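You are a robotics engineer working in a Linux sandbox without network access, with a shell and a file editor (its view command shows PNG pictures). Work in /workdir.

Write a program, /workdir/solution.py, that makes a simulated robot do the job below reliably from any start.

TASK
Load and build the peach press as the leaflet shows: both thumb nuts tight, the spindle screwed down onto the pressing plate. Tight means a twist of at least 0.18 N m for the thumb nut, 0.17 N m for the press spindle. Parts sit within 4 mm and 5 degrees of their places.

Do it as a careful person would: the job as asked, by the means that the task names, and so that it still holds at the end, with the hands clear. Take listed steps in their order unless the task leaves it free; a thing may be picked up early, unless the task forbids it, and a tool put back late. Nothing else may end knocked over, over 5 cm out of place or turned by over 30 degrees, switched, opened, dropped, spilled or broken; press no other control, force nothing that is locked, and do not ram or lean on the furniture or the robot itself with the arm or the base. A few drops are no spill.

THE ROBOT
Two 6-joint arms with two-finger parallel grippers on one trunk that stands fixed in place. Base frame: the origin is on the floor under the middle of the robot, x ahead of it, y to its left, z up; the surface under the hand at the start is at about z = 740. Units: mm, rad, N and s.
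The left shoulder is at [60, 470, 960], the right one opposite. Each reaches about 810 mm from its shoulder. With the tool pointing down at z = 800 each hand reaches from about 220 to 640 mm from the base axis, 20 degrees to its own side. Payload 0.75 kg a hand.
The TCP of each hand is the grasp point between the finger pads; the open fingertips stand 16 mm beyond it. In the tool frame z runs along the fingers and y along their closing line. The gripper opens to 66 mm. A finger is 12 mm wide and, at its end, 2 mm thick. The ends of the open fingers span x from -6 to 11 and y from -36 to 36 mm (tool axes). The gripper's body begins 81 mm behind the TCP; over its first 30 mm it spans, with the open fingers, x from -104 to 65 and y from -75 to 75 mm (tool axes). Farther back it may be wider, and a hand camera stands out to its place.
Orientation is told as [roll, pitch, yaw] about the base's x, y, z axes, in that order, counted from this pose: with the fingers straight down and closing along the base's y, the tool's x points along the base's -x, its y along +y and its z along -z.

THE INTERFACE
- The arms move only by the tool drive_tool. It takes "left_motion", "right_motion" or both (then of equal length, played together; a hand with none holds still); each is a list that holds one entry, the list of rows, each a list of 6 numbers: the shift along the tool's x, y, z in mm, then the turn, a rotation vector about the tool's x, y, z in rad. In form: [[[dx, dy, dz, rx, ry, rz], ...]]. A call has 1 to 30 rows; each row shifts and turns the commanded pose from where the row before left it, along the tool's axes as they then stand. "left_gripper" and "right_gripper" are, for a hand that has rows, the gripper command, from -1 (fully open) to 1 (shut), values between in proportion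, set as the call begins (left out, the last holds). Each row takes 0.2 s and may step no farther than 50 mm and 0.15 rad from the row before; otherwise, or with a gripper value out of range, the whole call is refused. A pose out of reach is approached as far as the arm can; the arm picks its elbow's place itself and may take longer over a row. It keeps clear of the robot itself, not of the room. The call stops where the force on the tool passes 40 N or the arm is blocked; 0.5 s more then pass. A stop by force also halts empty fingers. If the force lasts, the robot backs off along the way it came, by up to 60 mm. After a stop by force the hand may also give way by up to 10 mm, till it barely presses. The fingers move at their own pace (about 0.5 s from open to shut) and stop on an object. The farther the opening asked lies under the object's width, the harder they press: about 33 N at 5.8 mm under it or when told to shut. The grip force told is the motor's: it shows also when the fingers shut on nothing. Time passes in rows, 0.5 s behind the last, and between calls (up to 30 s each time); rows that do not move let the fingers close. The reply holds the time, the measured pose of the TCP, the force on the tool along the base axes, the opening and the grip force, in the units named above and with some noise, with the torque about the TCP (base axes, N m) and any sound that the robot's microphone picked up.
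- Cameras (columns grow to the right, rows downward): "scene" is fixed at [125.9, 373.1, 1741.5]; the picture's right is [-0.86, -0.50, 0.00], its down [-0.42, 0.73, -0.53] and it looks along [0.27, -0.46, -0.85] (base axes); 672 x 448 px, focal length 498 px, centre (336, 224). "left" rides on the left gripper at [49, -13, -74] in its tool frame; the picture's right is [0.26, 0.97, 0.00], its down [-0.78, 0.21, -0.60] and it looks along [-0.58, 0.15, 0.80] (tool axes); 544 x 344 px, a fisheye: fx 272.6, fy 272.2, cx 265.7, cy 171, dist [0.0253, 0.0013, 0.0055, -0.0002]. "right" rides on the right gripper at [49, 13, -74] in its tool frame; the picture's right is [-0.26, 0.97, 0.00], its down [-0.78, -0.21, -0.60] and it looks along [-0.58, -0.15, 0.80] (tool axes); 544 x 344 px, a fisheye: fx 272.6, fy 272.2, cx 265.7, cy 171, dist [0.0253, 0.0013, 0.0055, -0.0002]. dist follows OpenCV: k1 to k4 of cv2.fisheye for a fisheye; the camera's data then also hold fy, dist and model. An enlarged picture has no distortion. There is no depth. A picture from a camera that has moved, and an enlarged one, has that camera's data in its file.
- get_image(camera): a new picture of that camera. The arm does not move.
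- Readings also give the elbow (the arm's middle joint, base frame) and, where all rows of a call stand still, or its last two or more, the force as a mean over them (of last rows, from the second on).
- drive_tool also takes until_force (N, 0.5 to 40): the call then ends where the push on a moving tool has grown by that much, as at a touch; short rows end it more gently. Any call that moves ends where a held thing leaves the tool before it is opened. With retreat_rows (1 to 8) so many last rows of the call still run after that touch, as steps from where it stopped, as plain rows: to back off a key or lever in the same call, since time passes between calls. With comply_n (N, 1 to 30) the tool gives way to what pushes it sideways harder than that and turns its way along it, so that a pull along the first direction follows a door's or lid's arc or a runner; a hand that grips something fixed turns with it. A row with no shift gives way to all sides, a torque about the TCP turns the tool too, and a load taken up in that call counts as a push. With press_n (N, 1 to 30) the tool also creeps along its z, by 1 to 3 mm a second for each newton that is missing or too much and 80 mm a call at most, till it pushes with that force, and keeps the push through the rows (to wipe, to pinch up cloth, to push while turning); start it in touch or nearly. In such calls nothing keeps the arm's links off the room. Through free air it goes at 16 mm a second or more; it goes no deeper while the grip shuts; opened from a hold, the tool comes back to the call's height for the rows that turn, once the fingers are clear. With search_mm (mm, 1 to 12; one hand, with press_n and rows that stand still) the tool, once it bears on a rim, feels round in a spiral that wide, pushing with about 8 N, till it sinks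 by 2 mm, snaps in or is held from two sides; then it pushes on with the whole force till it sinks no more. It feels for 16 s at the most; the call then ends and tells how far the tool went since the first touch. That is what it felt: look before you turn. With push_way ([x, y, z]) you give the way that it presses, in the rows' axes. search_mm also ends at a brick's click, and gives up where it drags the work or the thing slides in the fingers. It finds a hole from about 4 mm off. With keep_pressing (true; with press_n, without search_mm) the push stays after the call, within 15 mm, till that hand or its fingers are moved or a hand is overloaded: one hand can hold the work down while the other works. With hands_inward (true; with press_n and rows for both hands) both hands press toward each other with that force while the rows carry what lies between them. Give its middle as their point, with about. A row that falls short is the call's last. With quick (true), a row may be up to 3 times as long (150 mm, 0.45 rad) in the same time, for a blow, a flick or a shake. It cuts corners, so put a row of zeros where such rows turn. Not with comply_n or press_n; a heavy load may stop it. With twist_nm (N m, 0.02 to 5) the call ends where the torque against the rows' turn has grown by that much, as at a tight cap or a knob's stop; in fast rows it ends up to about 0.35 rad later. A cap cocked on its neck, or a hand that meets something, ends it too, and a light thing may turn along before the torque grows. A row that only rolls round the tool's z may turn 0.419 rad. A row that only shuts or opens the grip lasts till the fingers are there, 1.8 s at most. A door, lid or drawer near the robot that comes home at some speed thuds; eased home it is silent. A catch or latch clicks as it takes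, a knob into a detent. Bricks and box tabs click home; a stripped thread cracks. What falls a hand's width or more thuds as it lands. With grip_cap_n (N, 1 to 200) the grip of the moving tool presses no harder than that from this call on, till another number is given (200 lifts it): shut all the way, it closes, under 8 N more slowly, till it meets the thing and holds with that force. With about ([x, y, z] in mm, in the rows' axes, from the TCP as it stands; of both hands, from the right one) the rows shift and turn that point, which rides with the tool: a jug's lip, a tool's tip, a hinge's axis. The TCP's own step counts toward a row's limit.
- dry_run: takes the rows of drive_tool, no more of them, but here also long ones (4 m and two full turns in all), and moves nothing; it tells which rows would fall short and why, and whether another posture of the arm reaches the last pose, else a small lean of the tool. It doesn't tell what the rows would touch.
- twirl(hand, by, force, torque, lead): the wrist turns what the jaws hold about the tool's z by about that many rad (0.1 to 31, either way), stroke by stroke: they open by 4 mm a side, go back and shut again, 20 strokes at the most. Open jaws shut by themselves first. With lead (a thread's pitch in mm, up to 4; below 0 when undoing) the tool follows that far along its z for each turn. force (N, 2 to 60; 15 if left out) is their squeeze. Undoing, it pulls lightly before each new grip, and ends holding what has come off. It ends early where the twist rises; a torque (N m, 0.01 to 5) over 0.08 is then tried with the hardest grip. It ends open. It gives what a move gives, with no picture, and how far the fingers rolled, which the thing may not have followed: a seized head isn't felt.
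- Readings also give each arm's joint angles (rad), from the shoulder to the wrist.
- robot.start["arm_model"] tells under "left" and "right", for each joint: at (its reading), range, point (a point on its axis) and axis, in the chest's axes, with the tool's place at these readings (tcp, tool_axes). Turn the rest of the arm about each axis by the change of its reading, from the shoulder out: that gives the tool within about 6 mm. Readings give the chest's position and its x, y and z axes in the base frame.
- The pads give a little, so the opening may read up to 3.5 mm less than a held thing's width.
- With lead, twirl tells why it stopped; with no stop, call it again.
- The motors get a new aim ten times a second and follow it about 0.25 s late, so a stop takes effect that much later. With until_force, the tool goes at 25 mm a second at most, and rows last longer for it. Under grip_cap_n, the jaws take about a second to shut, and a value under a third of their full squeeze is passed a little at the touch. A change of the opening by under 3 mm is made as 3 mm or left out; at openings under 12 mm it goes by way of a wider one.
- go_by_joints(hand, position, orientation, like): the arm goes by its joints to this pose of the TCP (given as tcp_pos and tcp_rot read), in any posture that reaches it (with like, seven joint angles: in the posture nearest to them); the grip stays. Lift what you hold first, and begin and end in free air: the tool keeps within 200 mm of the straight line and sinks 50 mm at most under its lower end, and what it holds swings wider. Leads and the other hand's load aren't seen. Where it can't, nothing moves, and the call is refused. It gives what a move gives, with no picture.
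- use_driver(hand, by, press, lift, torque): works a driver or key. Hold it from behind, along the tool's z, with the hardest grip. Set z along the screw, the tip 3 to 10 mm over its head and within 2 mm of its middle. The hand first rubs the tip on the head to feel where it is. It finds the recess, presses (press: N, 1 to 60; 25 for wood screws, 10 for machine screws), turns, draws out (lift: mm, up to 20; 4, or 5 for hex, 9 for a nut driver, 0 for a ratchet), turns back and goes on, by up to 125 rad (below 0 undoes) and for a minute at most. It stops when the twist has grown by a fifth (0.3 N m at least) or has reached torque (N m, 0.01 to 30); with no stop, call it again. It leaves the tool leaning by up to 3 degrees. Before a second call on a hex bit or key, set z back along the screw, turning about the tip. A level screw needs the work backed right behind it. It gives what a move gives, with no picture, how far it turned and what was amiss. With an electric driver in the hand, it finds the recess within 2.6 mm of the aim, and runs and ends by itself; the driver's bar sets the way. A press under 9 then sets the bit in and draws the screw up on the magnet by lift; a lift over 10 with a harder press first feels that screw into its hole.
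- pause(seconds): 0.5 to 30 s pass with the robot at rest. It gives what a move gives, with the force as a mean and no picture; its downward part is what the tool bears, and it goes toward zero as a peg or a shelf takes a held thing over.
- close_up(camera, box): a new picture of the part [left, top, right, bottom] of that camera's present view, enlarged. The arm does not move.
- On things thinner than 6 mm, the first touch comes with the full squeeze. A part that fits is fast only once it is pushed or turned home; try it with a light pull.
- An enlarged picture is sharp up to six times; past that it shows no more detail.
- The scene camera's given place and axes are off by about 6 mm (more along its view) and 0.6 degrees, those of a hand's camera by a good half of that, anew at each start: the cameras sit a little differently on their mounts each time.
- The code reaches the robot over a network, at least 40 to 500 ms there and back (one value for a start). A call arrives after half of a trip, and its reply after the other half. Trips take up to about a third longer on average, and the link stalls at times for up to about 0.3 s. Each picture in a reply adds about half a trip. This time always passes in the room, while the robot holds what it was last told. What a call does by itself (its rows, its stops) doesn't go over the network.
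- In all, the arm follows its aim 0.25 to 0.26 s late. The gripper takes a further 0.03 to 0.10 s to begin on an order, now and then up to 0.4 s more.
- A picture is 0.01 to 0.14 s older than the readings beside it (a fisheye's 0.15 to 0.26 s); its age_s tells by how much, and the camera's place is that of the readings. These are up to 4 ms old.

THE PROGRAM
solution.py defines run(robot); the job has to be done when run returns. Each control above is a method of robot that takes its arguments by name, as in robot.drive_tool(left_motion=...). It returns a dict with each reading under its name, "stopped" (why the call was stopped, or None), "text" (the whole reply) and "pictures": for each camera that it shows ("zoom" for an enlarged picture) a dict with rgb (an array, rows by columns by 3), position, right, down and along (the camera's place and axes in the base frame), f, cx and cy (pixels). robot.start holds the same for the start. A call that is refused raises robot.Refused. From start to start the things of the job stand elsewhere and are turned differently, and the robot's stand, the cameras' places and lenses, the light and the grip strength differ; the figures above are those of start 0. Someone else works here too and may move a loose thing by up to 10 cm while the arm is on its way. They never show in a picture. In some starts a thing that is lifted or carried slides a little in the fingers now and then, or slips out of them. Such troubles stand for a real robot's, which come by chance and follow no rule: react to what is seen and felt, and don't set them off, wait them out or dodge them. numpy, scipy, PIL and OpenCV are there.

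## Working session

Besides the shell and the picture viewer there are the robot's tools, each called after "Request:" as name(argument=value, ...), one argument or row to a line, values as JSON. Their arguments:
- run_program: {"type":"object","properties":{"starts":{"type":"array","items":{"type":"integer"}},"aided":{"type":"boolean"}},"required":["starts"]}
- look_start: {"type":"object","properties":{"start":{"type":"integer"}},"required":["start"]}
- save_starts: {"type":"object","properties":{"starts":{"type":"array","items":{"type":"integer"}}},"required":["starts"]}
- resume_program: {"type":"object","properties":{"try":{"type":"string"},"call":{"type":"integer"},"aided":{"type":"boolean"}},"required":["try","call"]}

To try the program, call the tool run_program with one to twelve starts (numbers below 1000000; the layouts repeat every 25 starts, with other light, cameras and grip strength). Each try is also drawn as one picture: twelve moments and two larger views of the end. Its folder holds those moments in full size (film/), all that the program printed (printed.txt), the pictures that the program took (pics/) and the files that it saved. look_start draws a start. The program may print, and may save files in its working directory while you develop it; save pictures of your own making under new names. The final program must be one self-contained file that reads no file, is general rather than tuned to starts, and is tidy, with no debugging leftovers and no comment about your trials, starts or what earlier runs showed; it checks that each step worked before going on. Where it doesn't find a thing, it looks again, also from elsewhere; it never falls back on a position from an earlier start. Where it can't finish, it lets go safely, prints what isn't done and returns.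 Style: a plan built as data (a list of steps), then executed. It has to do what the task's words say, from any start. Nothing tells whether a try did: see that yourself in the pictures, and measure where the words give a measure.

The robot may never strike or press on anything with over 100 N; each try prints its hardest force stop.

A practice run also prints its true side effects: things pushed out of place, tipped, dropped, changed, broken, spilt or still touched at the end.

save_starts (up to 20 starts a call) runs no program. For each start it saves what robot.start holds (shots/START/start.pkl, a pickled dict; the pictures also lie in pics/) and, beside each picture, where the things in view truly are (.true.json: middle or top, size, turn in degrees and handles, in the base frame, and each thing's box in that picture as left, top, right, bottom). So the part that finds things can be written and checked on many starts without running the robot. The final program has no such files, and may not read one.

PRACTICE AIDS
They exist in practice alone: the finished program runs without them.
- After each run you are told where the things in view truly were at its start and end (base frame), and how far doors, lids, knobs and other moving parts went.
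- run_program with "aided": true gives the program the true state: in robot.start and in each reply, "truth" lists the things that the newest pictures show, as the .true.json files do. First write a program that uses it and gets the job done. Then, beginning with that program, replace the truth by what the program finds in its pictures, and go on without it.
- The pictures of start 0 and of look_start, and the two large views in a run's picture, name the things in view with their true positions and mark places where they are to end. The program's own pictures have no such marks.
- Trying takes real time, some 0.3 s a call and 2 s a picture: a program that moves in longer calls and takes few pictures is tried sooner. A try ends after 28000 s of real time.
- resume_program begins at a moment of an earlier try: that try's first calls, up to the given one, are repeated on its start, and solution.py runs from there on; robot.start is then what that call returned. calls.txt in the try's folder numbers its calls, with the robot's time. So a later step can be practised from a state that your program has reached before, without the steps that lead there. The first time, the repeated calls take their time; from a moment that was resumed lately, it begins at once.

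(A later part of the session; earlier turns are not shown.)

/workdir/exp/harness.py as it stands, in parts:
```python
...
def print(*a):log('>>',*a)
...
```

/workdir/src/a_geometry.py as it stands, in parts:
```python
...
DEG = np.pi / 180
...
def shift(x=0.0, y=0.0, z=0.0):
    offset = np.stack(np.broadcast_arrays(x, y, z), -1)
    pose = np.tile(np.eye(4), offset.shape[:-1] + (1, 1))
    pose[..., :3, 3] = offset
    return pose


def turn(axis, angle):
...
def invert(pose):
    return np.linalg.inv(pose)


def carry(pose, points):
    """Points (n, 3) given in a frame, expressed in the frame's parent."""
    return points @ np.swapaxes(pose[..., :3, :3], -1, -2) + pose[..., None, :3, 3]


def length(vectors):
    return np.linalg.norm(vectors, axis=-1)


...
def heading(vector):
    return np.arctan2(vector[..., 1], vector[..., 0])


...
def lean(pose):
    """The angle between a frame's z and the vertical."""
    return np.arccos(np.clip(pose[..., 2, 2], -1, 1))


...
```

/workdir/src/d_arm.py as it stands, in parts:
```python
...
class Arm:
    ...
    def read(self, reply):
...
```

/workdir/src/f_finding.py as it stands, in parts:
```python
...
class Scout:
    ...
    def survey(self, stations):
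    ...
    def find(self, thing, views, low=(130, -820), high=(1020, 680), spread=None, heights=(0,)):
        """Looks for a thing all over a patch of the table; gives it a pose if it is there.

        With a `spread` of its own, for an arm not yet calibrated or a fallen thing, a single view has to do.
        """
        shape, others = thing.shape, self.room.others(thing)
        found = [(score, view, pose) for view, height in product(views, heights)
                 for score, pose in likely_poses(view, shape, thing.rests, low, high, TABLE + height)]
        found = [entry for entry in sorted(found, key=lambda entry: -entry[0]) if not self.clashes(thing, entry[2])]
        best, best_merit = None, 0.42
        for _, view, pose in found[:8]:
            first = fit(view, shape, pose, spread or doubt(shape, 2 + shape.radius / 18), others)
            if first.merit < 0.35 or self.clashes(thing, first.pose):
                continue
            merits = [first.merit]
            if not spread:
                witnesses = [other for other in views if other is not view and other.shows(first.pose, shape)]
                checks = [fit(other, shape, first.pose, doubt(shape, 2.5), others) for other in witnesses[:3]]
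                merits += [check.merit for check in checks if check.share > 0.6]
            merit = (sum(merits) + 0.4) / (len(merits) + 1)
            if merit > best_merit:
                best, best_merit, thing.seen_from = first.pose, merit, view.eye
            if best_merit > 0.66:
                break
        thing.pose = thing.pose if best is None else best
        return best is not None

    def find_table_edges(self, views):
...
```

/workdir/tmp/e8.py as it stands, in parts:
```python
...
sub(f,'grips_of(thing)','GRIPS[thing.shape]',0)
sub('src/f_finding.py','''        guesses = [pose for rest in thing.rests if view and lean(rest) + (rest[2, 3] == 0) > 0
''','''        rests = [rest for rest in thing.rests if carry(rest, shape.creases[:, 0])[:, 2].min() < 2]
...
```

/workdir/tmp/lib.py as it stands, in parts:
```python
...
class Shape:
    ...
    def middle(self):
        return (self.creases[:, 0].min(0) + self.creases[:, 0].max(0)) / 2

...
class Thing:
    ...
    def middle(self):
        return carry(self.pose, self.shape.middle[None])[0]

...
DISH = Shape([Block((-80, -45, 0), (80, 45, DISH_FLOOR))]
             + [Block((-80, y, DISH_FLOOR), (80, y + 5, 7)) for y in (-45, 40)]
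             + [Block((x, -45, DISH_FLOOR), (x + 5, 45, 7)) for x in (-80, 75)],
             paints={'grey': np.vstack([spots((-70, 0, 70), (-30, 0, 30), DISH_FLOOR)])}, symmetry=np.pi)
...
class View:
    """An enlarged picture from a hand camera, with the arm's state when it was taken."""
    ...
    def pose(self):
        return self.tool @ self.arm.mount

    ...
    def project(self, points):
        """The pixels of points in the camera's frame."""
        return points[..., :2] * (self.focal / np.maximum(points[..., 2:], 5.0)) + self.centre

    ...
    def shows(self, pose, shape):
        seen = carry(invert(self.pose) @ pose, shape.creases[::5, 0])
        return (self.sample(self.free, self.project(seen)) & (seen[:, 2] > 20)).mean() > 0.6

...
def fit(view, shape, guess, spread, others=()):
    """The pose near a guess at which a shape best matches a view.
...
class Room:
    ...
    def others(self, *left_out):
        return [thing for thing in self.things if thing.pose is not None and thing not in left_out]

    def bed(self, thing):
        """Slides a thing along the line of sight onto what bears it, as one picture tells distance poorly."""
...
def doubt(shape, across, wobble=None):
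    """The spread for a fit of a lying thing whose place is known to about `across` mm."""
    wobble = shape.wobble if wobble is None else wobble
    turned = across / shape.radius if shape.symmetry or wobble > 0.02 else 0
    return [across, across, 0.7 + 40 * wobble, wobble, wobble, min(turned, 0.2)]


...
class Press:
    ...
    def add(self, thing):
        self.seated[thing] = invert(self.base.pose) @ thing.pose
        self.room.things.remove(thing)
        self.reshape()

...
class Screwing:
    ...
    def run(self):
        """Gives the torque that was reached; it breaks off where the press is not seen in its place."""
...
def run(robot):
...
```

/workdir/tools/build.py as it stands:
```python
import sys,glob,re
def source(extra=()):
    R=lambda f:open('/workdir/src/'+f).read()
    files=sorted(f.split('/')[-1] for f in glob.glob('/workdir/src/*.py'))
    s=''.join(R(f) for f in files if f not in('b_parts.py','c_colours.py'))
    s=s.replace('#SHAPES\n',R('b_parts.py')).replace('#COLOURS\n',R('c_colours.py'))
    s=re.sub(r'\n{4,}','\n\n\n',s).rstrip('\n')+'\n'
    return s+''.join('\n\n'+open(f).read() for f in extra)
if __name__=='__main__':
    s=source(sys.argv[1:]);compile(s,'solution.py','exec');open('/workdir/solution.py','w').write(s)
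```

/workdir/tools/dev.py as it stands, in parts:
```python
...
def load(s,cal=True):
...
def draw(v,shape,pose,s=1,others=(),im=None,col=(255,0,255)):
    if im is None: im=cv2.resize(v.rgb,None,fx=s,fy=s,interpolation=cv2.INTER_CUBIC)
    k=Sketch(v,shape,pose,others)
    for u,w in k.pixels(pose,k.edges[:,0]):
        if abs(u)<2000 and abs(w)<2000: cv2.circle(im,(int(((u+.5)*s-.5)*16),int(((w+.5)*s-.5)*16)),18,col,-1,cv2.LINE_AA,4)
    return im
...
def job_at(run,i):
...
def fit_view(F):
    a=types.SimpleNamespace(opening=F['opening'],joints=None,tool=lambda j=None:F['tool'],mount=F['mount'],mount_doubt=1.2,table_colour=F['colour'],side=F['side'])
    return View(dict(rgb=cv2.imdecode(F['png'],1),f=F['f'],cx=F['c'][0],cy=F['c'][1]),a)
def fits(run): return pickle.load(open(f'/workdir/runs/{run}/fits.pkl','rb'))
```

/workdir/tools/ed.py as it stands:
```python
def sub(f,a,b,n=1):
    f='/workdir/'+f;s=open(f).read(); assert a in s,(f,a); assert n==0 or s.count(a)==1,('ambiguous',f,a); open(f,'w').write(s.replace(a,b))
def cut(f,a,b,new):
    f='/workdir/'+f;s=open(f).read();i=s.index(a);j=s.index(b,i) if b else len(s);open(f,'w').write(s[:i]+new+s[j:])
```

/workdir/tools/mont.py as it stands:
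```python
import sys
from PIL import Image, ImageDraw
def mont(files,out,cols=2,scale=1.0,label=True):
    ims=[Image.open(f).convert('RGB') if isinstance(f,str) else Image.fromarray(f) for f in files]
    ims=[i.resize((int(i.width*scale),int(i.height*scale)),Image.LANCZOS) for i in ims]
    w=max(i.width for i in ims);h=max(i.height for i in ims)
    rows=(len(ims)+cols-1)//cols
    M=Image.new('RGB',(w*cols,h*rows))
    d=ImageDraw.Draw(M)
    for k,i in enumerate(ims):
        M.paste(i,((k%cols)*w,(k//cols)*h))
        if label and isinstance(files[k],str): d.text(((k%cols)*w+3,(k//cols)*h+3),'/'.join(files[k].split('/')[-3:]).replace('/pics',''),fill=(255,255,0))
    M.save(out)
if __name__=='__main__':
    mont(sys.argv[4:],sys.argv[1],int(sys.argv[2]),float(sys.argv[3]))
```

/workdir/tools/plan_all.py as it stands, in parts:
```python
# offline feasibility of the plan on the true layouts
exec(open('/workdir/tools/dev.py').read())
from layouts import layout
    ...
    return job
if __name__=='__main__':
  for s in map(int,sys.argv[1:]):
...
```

View /workdir/tmp/m.png

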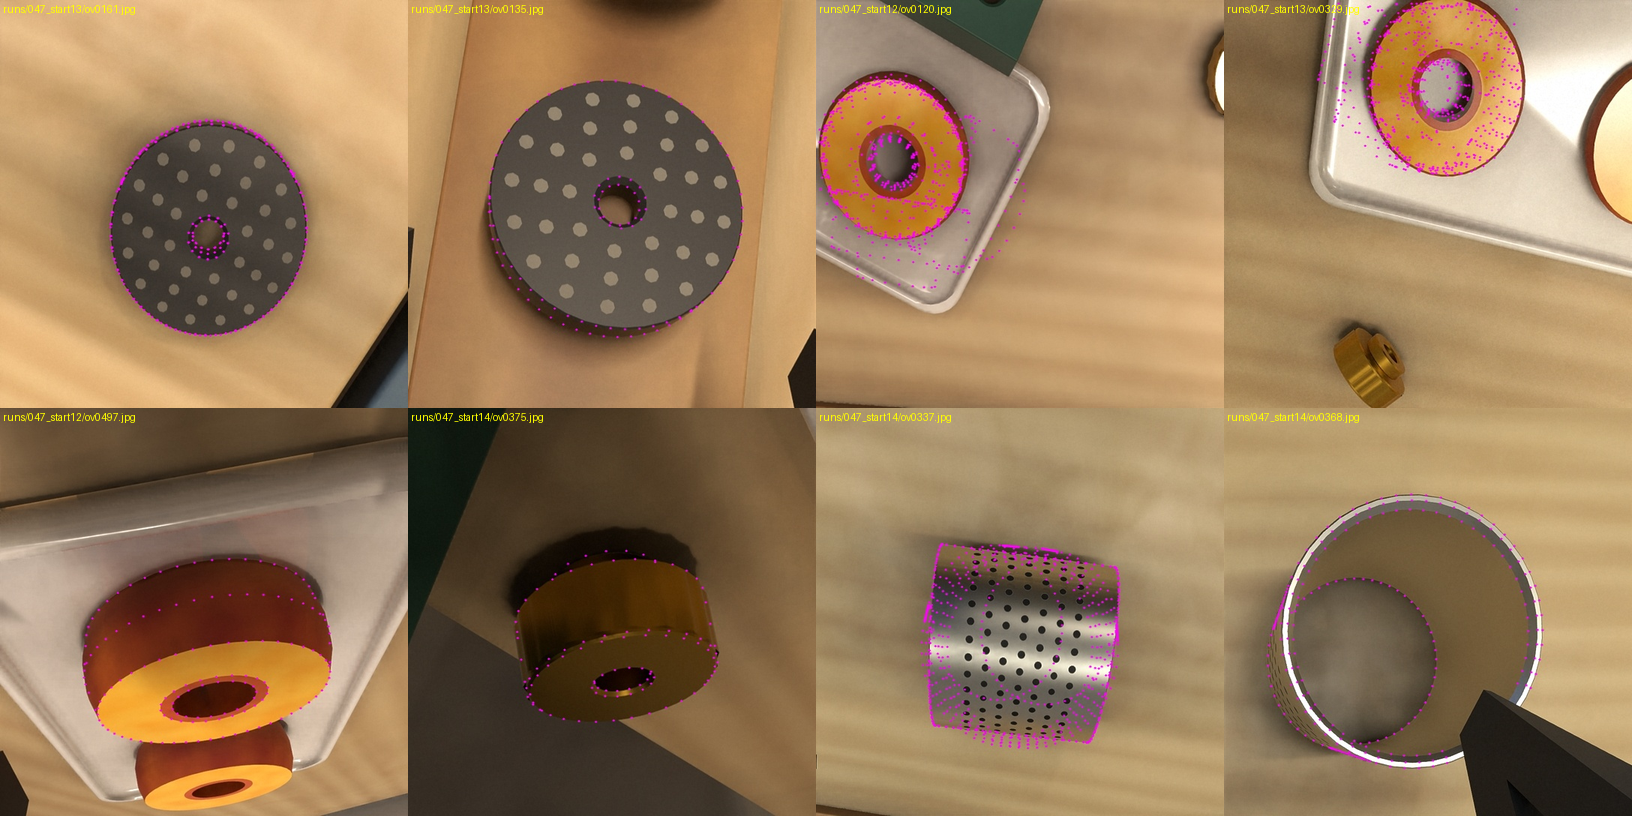

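```bash
cd /workdir; cat > tmp/t60.py <<'E'
exec(open('tools/dev.py').read())
ims=[]
for run,n,name in(('047_start13',161,'DRAIN'),('047_start13',135,'DRAIN'),('047_start12',196,'DRAIN'),('047_start14',156,'DRAIN'),('047_start12',234,'BAR'),('047_start13',201,'BAR'),('047_start14',368,'SLEEVE'),('047_start13',296,'SLEEVE')):
    F=[f for f in fits(run) if f['n']==n and f['name']==name]
    if not F: print('none',run,n);continue
    v=fit_view(F[0]);sh=globals()[name]
    p=v.project(carry(invert(v.pose),carry(F[0]['pose'],np.array([[0,0,sh.middle[2]*2]]))))[0].astype(int) if name!='SLEEVE' else np.array([272,272])
    h=70 if name=='DRAIN' else 272
    if name=='BAR':p=np.array([272,272])
    im=v.rgb[max(p[1]-h,0):p[1]+h,max(p[0]-h,0):p[0]+h];im=cv2.resize(im,(440,440),interpolation=cv2.INTER_CUBIC)
    cv2.putText(im,f'{run} {n}',(5,15),0,0.5,(255,255,0));ims.append(im)
while len(ims)<8:ims.append(ims[0]*0)
cv2.imwrite('tmp/m.png',np.vstack([np.hstack(ims[:4]),np.hstack(ims[4:])])[...,::-1])
E
python tmp/t60.py; ls runs/047_start12 | grep -v "^ov"; grep -h ">>" runs/04[3-6]*/log.txt | sed 's/^[^>]*>>//' | sort | uniq -c | sort -rn | head -40
```

```text
calls.txt
film
film.png
fits.pkl
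log.txt
pics
printed.txt
solution.py
state1.pkl
survey.pkl
trace.txt
     12  divider plate: the divider plate is out of reach
     12  divider plate: looking for it again
     11  press spindle: it does not sit well, taking it up again
      7  second thumb nut: looking for it again
      7  drain plate: it does not go down, trying again
      6  drain plate: looking for it again
      5  second thumb nut: it does not sit well, taking it up again
      5  drain plate: the drain plate is out of reach
      4  second thumb nut: tight at 0.28 N m
      3  press spindle: tight at 0.28 N m
      3  first thumb nut: tight at 0.29 N m
      3  first thumb nut: tight at 0.28 N m
      3  The left arm was stopped on its way.
      2  second thumb nut: tight at 0.29 N m
      2  second thumb nut: the second thumb nut slipped out of the fingers
      2  press spindle: tight at 0.31 N m
      2  press spindle: tight at 0.29 N m
      2  press base: the first thumb nut is not tight yet
      2  press base: looking for it again
      2  juice pan: the juice pan slipped out of the fingers
      2  juice pan: looking for it again
      2  first thumb nut: looking for it again
      2  first peach ring: it does not sit well, taking it up again
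      1  second thumb nut: tight at 0.26 N m
      1  second thumb nut: it does not go down, trying again
      1  second thumb nut: 0.29 N m, 0.6 mm over its seat
      1  press spindle: 0.27 N m, -1.6 mm over its seat
      1  juice pan: it does not sit well, taking it up again
      1  first thumb nut: tight at 0.31 N m
      1  first thumb nut: tight at 0.30 N m
      1  first thumb nut: the first thumb nut is nowhere to be seen
      1  first thumb nut: no arm can turn the first thumb nut where the press stands
      1  first thumb nut: it does not go down, trying again
      1  first thumb nut: 0.29 N m, -1.1 mm over its seat
      1  drain plate: it does not sit well, taking it up again
      1  cross bar: looking for it again
      1  The right arm was stopped on its way.
```

View /workdir/tmp/m.png

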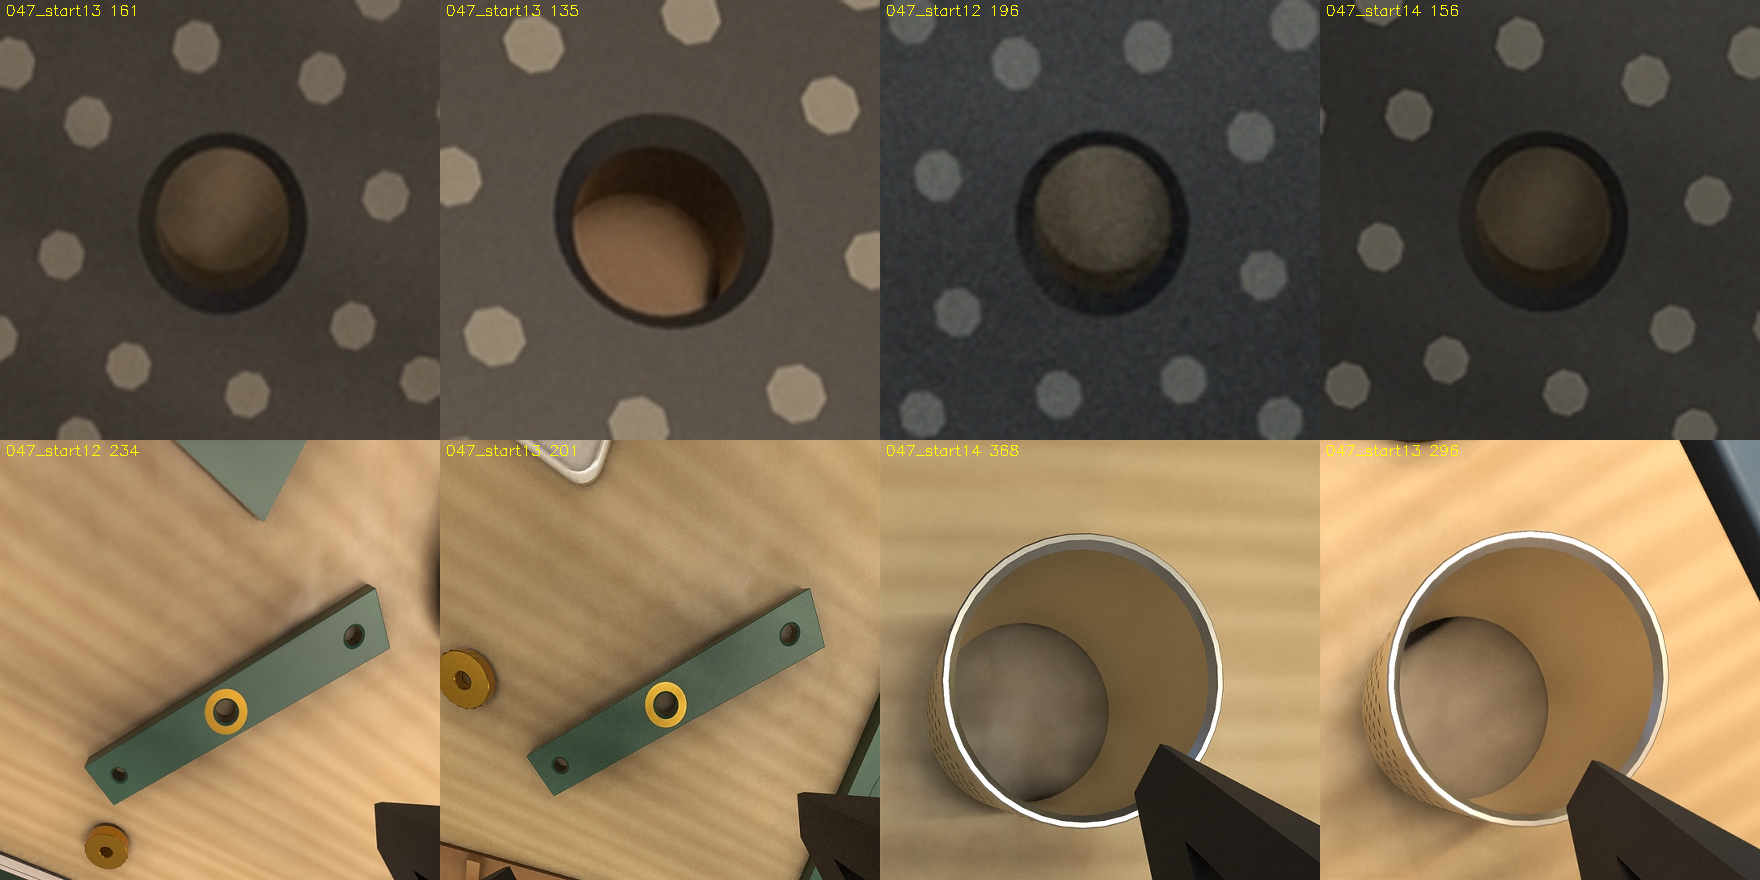

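```bash
cd /workdir; cat > tmp/t61.py <<'E'
exec(open('tools/dev.py').read())
job=job_at('047_start12',1)
for t in job.room.things: print(t.name,t.middle.round(1),round(heading(t.pose[:3,0])/DEG),round(lean(t.pose)/DEG))
import json
T=json.load(open(glob.glob('shots/12/**/*scene*.true.json',recursive=True)[0]))
for x in (T['things'] if isinstance(T,dict) else T):print(x['name'],x.get('centre',x.get('middle')),x.get('yaw',x.get('turn')))
for f in fits('047_start12'):
    if f['n'] in(497,518,538):print(f['n'],f['guess'][:3,3],f['pose'][:3,3])
E
python tmp/t61.py
```

```text
press base [ 309.3 -135.   811.5] -5 0
leaflet [741.6   9.2 872.1] -93 63
cross bar [ 308.9 -442.5  751.7] 67 22
first peach ring [ 388.  -401.5  748. ] 0 0
second peach ring [ 356.7 -469.6  748. ] 0 0
press spindle [ 590.6 -274.4  756. ] 14 71
juice pan [352.2  51.1 753.5] 0 0
drain plate [580.7 265.2 763.8] 0 0
divider plate [579.3 350.3 763. ] 0 0
pressing plate [582.4 179.8 778.5] 0 0
plate board [580.  265.5 750.3] 91 0
fruit dish [853.2 -59.2 743.5] 2 0
first thumb nut [542.4 -34.2 748.5] 0 0
second thumb nut [618.3 -87.1 748.5] 0 0
press sleeve [296.4 338.  773. ] 0 0
spindle rest [ 509.8 -355.2  760.1] -90 0
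press base [308.0, -139.0, 811.0] 175.0
juice pan [352.0, 47.0, 753.0] -5.0
drain plate [581.0, 259.0, 764.0] -89.0
press sleeve [297.0, 332.0, 773.0] 2.0
peach ring [385.0, -404.0, 752.0] -115.0
divider plate [579.0, 344.0, 762.0] -89.0
peach ring [353.0, -473.0, 752.0] -115.0
pressing plate [582.0, 174.0, 779.0] -89.0
cross bar [306.0, -446.0, 753.0] 67.0
thumb nut [542.0, -40.0, 748.0] -129.0
thumb nut [618.0, -93.0, 748.0] -64.0
press spindle [589.0, -280.0, 756.0] 148.0
plate board [581.0, 259.0, 750.0] -89.0
fruit dish [369.0, -438.0, 744.0] -115.0
497 [ 387.98 -401.51  740.  ] [ 387.77 -400.03  743.93]
518 [ 384.73 -407.86  740.  ] [ 389.22 -403.39  743.63]
538 [ 386.75 -410.39  740.  ] [ 388.89 -405.46  743.86]
```

View /workdir/runs/047_start12/film.png

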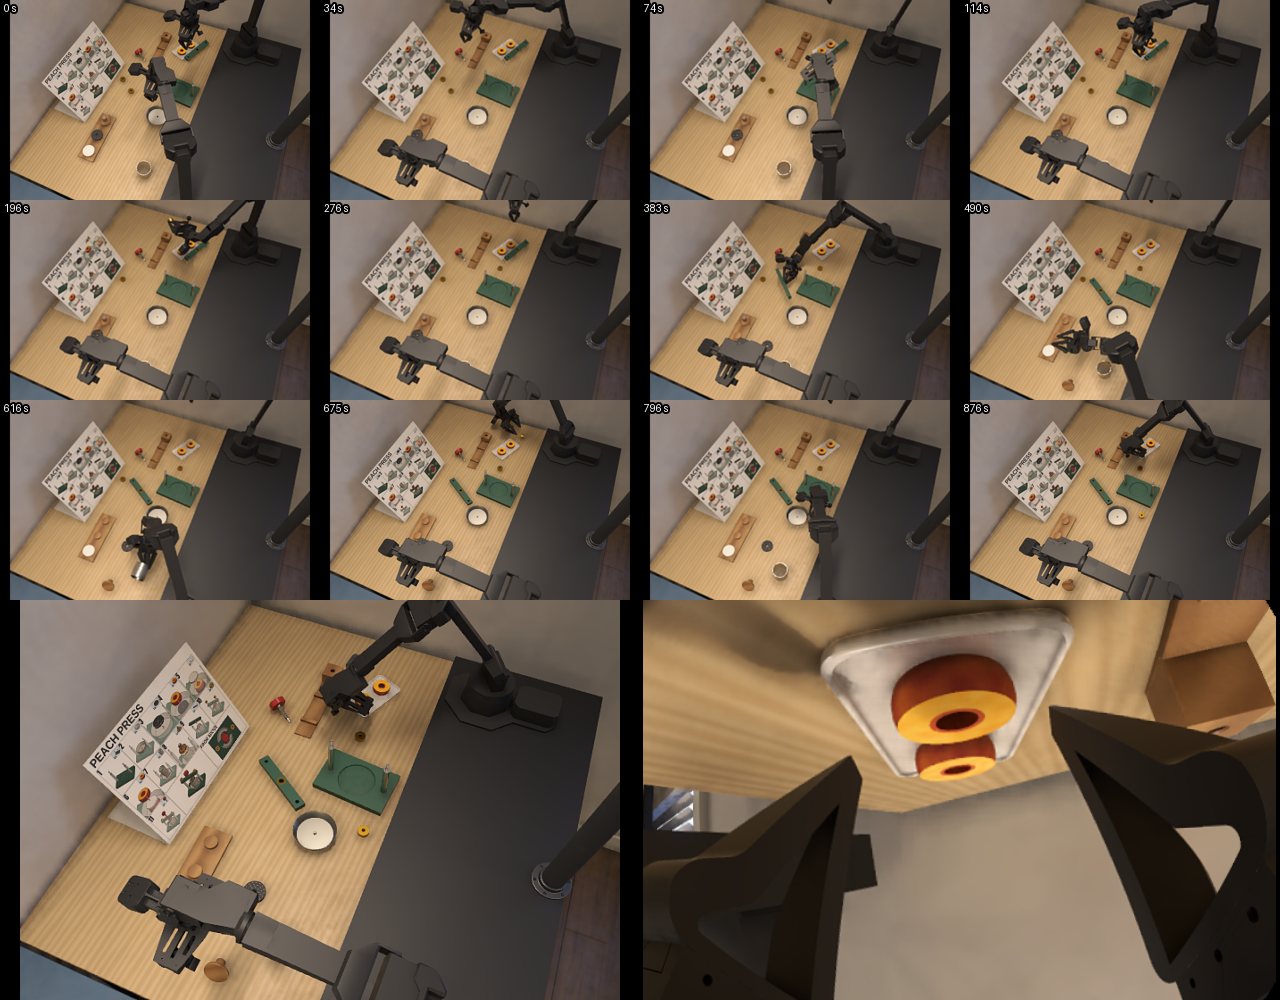

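```bash
cd /workdir; nproc; free -g | head -2; ls runs | tr '\n' ' '; cat > tools/survey_check.py <<'E'
# survey_check.py RUN... : reruns the finding on recorded surveys and compares with the truth
import sys,os
os.environ['OMP_NUM_THREADS']='1';os.environ['OPENBLAS_NUM_THREADS']='1'
exec(open('/workdir/tools/dev.py').read())
import json,lib,multiprocessing as mp
cv2.setNumThreads(1)
def true_of(run):
    s=int(run.split('start')[1])%25;out={}
    for f in glob.glob(f'/workdir/shots/{s}/**/*.true.json',recursive=True):
        T=json.load(open(f))
        for x in (T['things'] if isinstance(T,dict) else T):out.setdefault(x['name'],set()).add(tuple(x.get('centre',x.get('middle'))))
    return out
def views_of(job,run):
    V=[]
    for d in pickle.load(open(f'/workdir/runs/{run}/survey.pkl','rb')):
        a=job.arms[d['side']=='right'];a.joints=d['joints'];a.opening=66
        V.append(View(dict(rgb=cv2.imdecode(d['png'],1),f=d['f'],cx=d['c'][0],cy=d['c'][1]),a))
    return V
def check(run):
    job=job_at(run,1);V=views_of(job,run)[:8];T=true_of(run);t0=time.time()
    for t in job.room.things:
        if t is not job.base:t.pose=None
    lib.MERITS=[]
    missing=job.scout.find_all(V) if hasattr(job.scout,'find_all') else [t for t in job.room.things if t.pose is None and not job.scout.find(t,V)]
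    out=[]
    for t in job.room.things:
        if t.pose is None:out.append(f'{t.name} MISSING');continue
        job.room.bed(t)
        tr=T.get(t.name.replace('first ','').replace('second ',''))
        if not tr:continue
        e=min(length(np.array(c[:2])-t.middle[:2]) for c in tr)
        m=getattr(t,'merit',0)
        if e>(14 if t.name!='leaflet' else 45) or 0<m<0.56:out.append(f'{t.name} off {e:.0f} merit {m:.2f}')
    return f'{run} {time.time()-t0:.0f}s '+'; '.join(out)
if __name__=='__main__':
    runs=sys.argv[1:] or sorted(f.split('/')[-2] for f in glob.glob('/workdir/runs/*/survey.pkl') if os.path.getsize(f)>1e5 and os.path.exists(f.replace('survey','state1')))
    with mp.Pool(4) as p:
        for r in p.imap(check,runs):print(r,flush=True)
E
python - <<'E'
import sys;sys.path.insert(0,'tools')
from ed import *
sub('src/f_finding.py',"        thing.pose = thing.pose if best is None else best\n","        thing.pose = thing.pose if best is None else best\n        thing.merit = best_merit  #DEV\n")
E
time python tools/survey_check.py
```

```text
2
               total        used        free      shared  buff/cache   available
Mem:               3           0           3           0           0           3
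002_start0 003_start0 004_start0 005_start0 006_start0 007_start13 007_start2 007_start5 008_start5 009_start1 010_start3 011_start9 012_start9 013_start0 014_start10 014_start12 014_start13 014_start14 014_start16 014_start17 014_start18 014_start3 014_start4 014_start6 015_start10 016_start0 017_start0 018_start0 019_start0 020_start0 021_start0 022_start0 023_start0 024_start0 025_start0 026_start0 027_start0 028_start0 029_start0 030_start0 031_start0 032_start0 033_start0 034_start0 035_start0 036_start0 037_start0 038_start0 039_start0 040_start0 041_start0 042_start0 043_start1 043_start10 043_start2 043_start3 043_start4 043_start5 043_start6 043_start7 043_start8 043_start9 044_start0 045_start1 045_start10 045_start11 045_start13 045_start19 045_start2 045_start3 045_start4 045_start5 045_start6 045_start7 045_start8 046_start1 046_start10 046_start3 046_start4 046_start5 046_start6 046_start7 046_start8 047_start11 047_start12 047_start13 047_start14 016_start0 99s press spindle off 1 merit 0.56; first thumb nut off 185 merit 0.70
037_start0 99s press spindle off 2 merit 0.55; drain plate off 2 merit 0.54; first thumb nut off 183 merit 0.70
043_start10 87s plate board off 12 merit 0.53
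043_start2 95s pressing plate off 6 merit 0.51; plate board off 9 merit 0.52
043_start3 90s 
043_start4 82s press spindle off 8 merit 0.48; plate board off 5 merit 0.50
043_start9 93s pressing plate off 4 merit 0.54; plate board off 5 merit 0.55
045_start1 83s plate board off 3 merit 0.49
045_start2 99s press spindle off 5 merit 0.56; pressing plate off 8 merit 0.52; plate board off 8 merit 0.50
045_start6 108s plate board off 2 merit 0.53
046_start1 99s second peach ring off 4 merit 0.55; plate board off 4 merit 0.55
046_start10 111s plate board off 11 merit 0.53
046_start3 96s 
046_start4 89s press spindle off 3 merit 0.51; plate board off 5 merit 0.50
046_start5 108s leaflet off 28 merit 0.55; second peach ring off 1 merit 0.56; press spindle off 3 merit 0.51; plate board off 3 merit 0.51
046_start6 101s plate board off 3 merit 0.55
046_start7 83s drain plate off 8 merit 0.53; pressing plate off 8 merit 0.53; second thumb nut off 6 merit 0.55
046_start8 92s first peach ring off 11 merit 0.55; second peach ring off 11 merit 0.54; drain plate off 17 merit 0.60; divider plate off 18 merit 0.73; pressing plate off 16 merit 0.60; press sleeve off 15 merit 0.63
047_start11 80s press spindle off 5 merit 0.52; pressing plate off 5 merit 0.55; plate board off 4 merit 0.54; fruit dish off 5 merit 0.56
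047_start12 84s press spindle off 6 merit 0.55; pressing plate off 6 merit 0.56; fruit dish off 4 merit 0.56
047_start13 57s press spindle off 6 merit 0.54; pressing plate off 5 merit 0.55; plate board off 5 merit 0.54
047_start14 58s second peach ring off 6 merit 0.56; plate board off 7 merit 0.51
real	8m44.029s
user	16m50.499s
sys	0m8.176s
```

```bash
cd /workdir; cat > tmp/t62.py <<'E'
import sys;sys.argv=['x']
src=open('tools/survey_check.py').read().split("if __name__")[0];exec(src)
job=job_at('047_start12',1);V=views_of(job,'047_start12');print(len(V))
for a in job.arms:a.mount_doubt=6
for v in V:v.free
d=job.named['fruit dish'];others=[t for t in job.room.others(d) if 'nut' not in t.name and t.name not in('press sleeve','spindle rest')]
ims=[]
for pose in(d.pose,shift(372,-435,740)@turn('z',65*DEG)):
  for v in V:
    if v.shows(pose,DISH):
        f=fit(v,DISH,pose,doubt(DISH,4),others);print(f.pose[:3,3],round(f.edges,2),round(f.paint,2),round(f.share,2),round(f.merit,2));ims.append(draw(v,DISH,f.pose,others=others))
while len(ims)%3:ims.append(ims[0]*0)
cv2.imwrite('tmp/m.png',np.vstack([np.hstack(ims[i:i+3]) for i in range(0,len(ims),3)])[...,::-1])
E
python tmp/t62.py
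```

```text
8
[ 370.85 -435.97  740.66] 0.69 1.0 0.63 0.69
```

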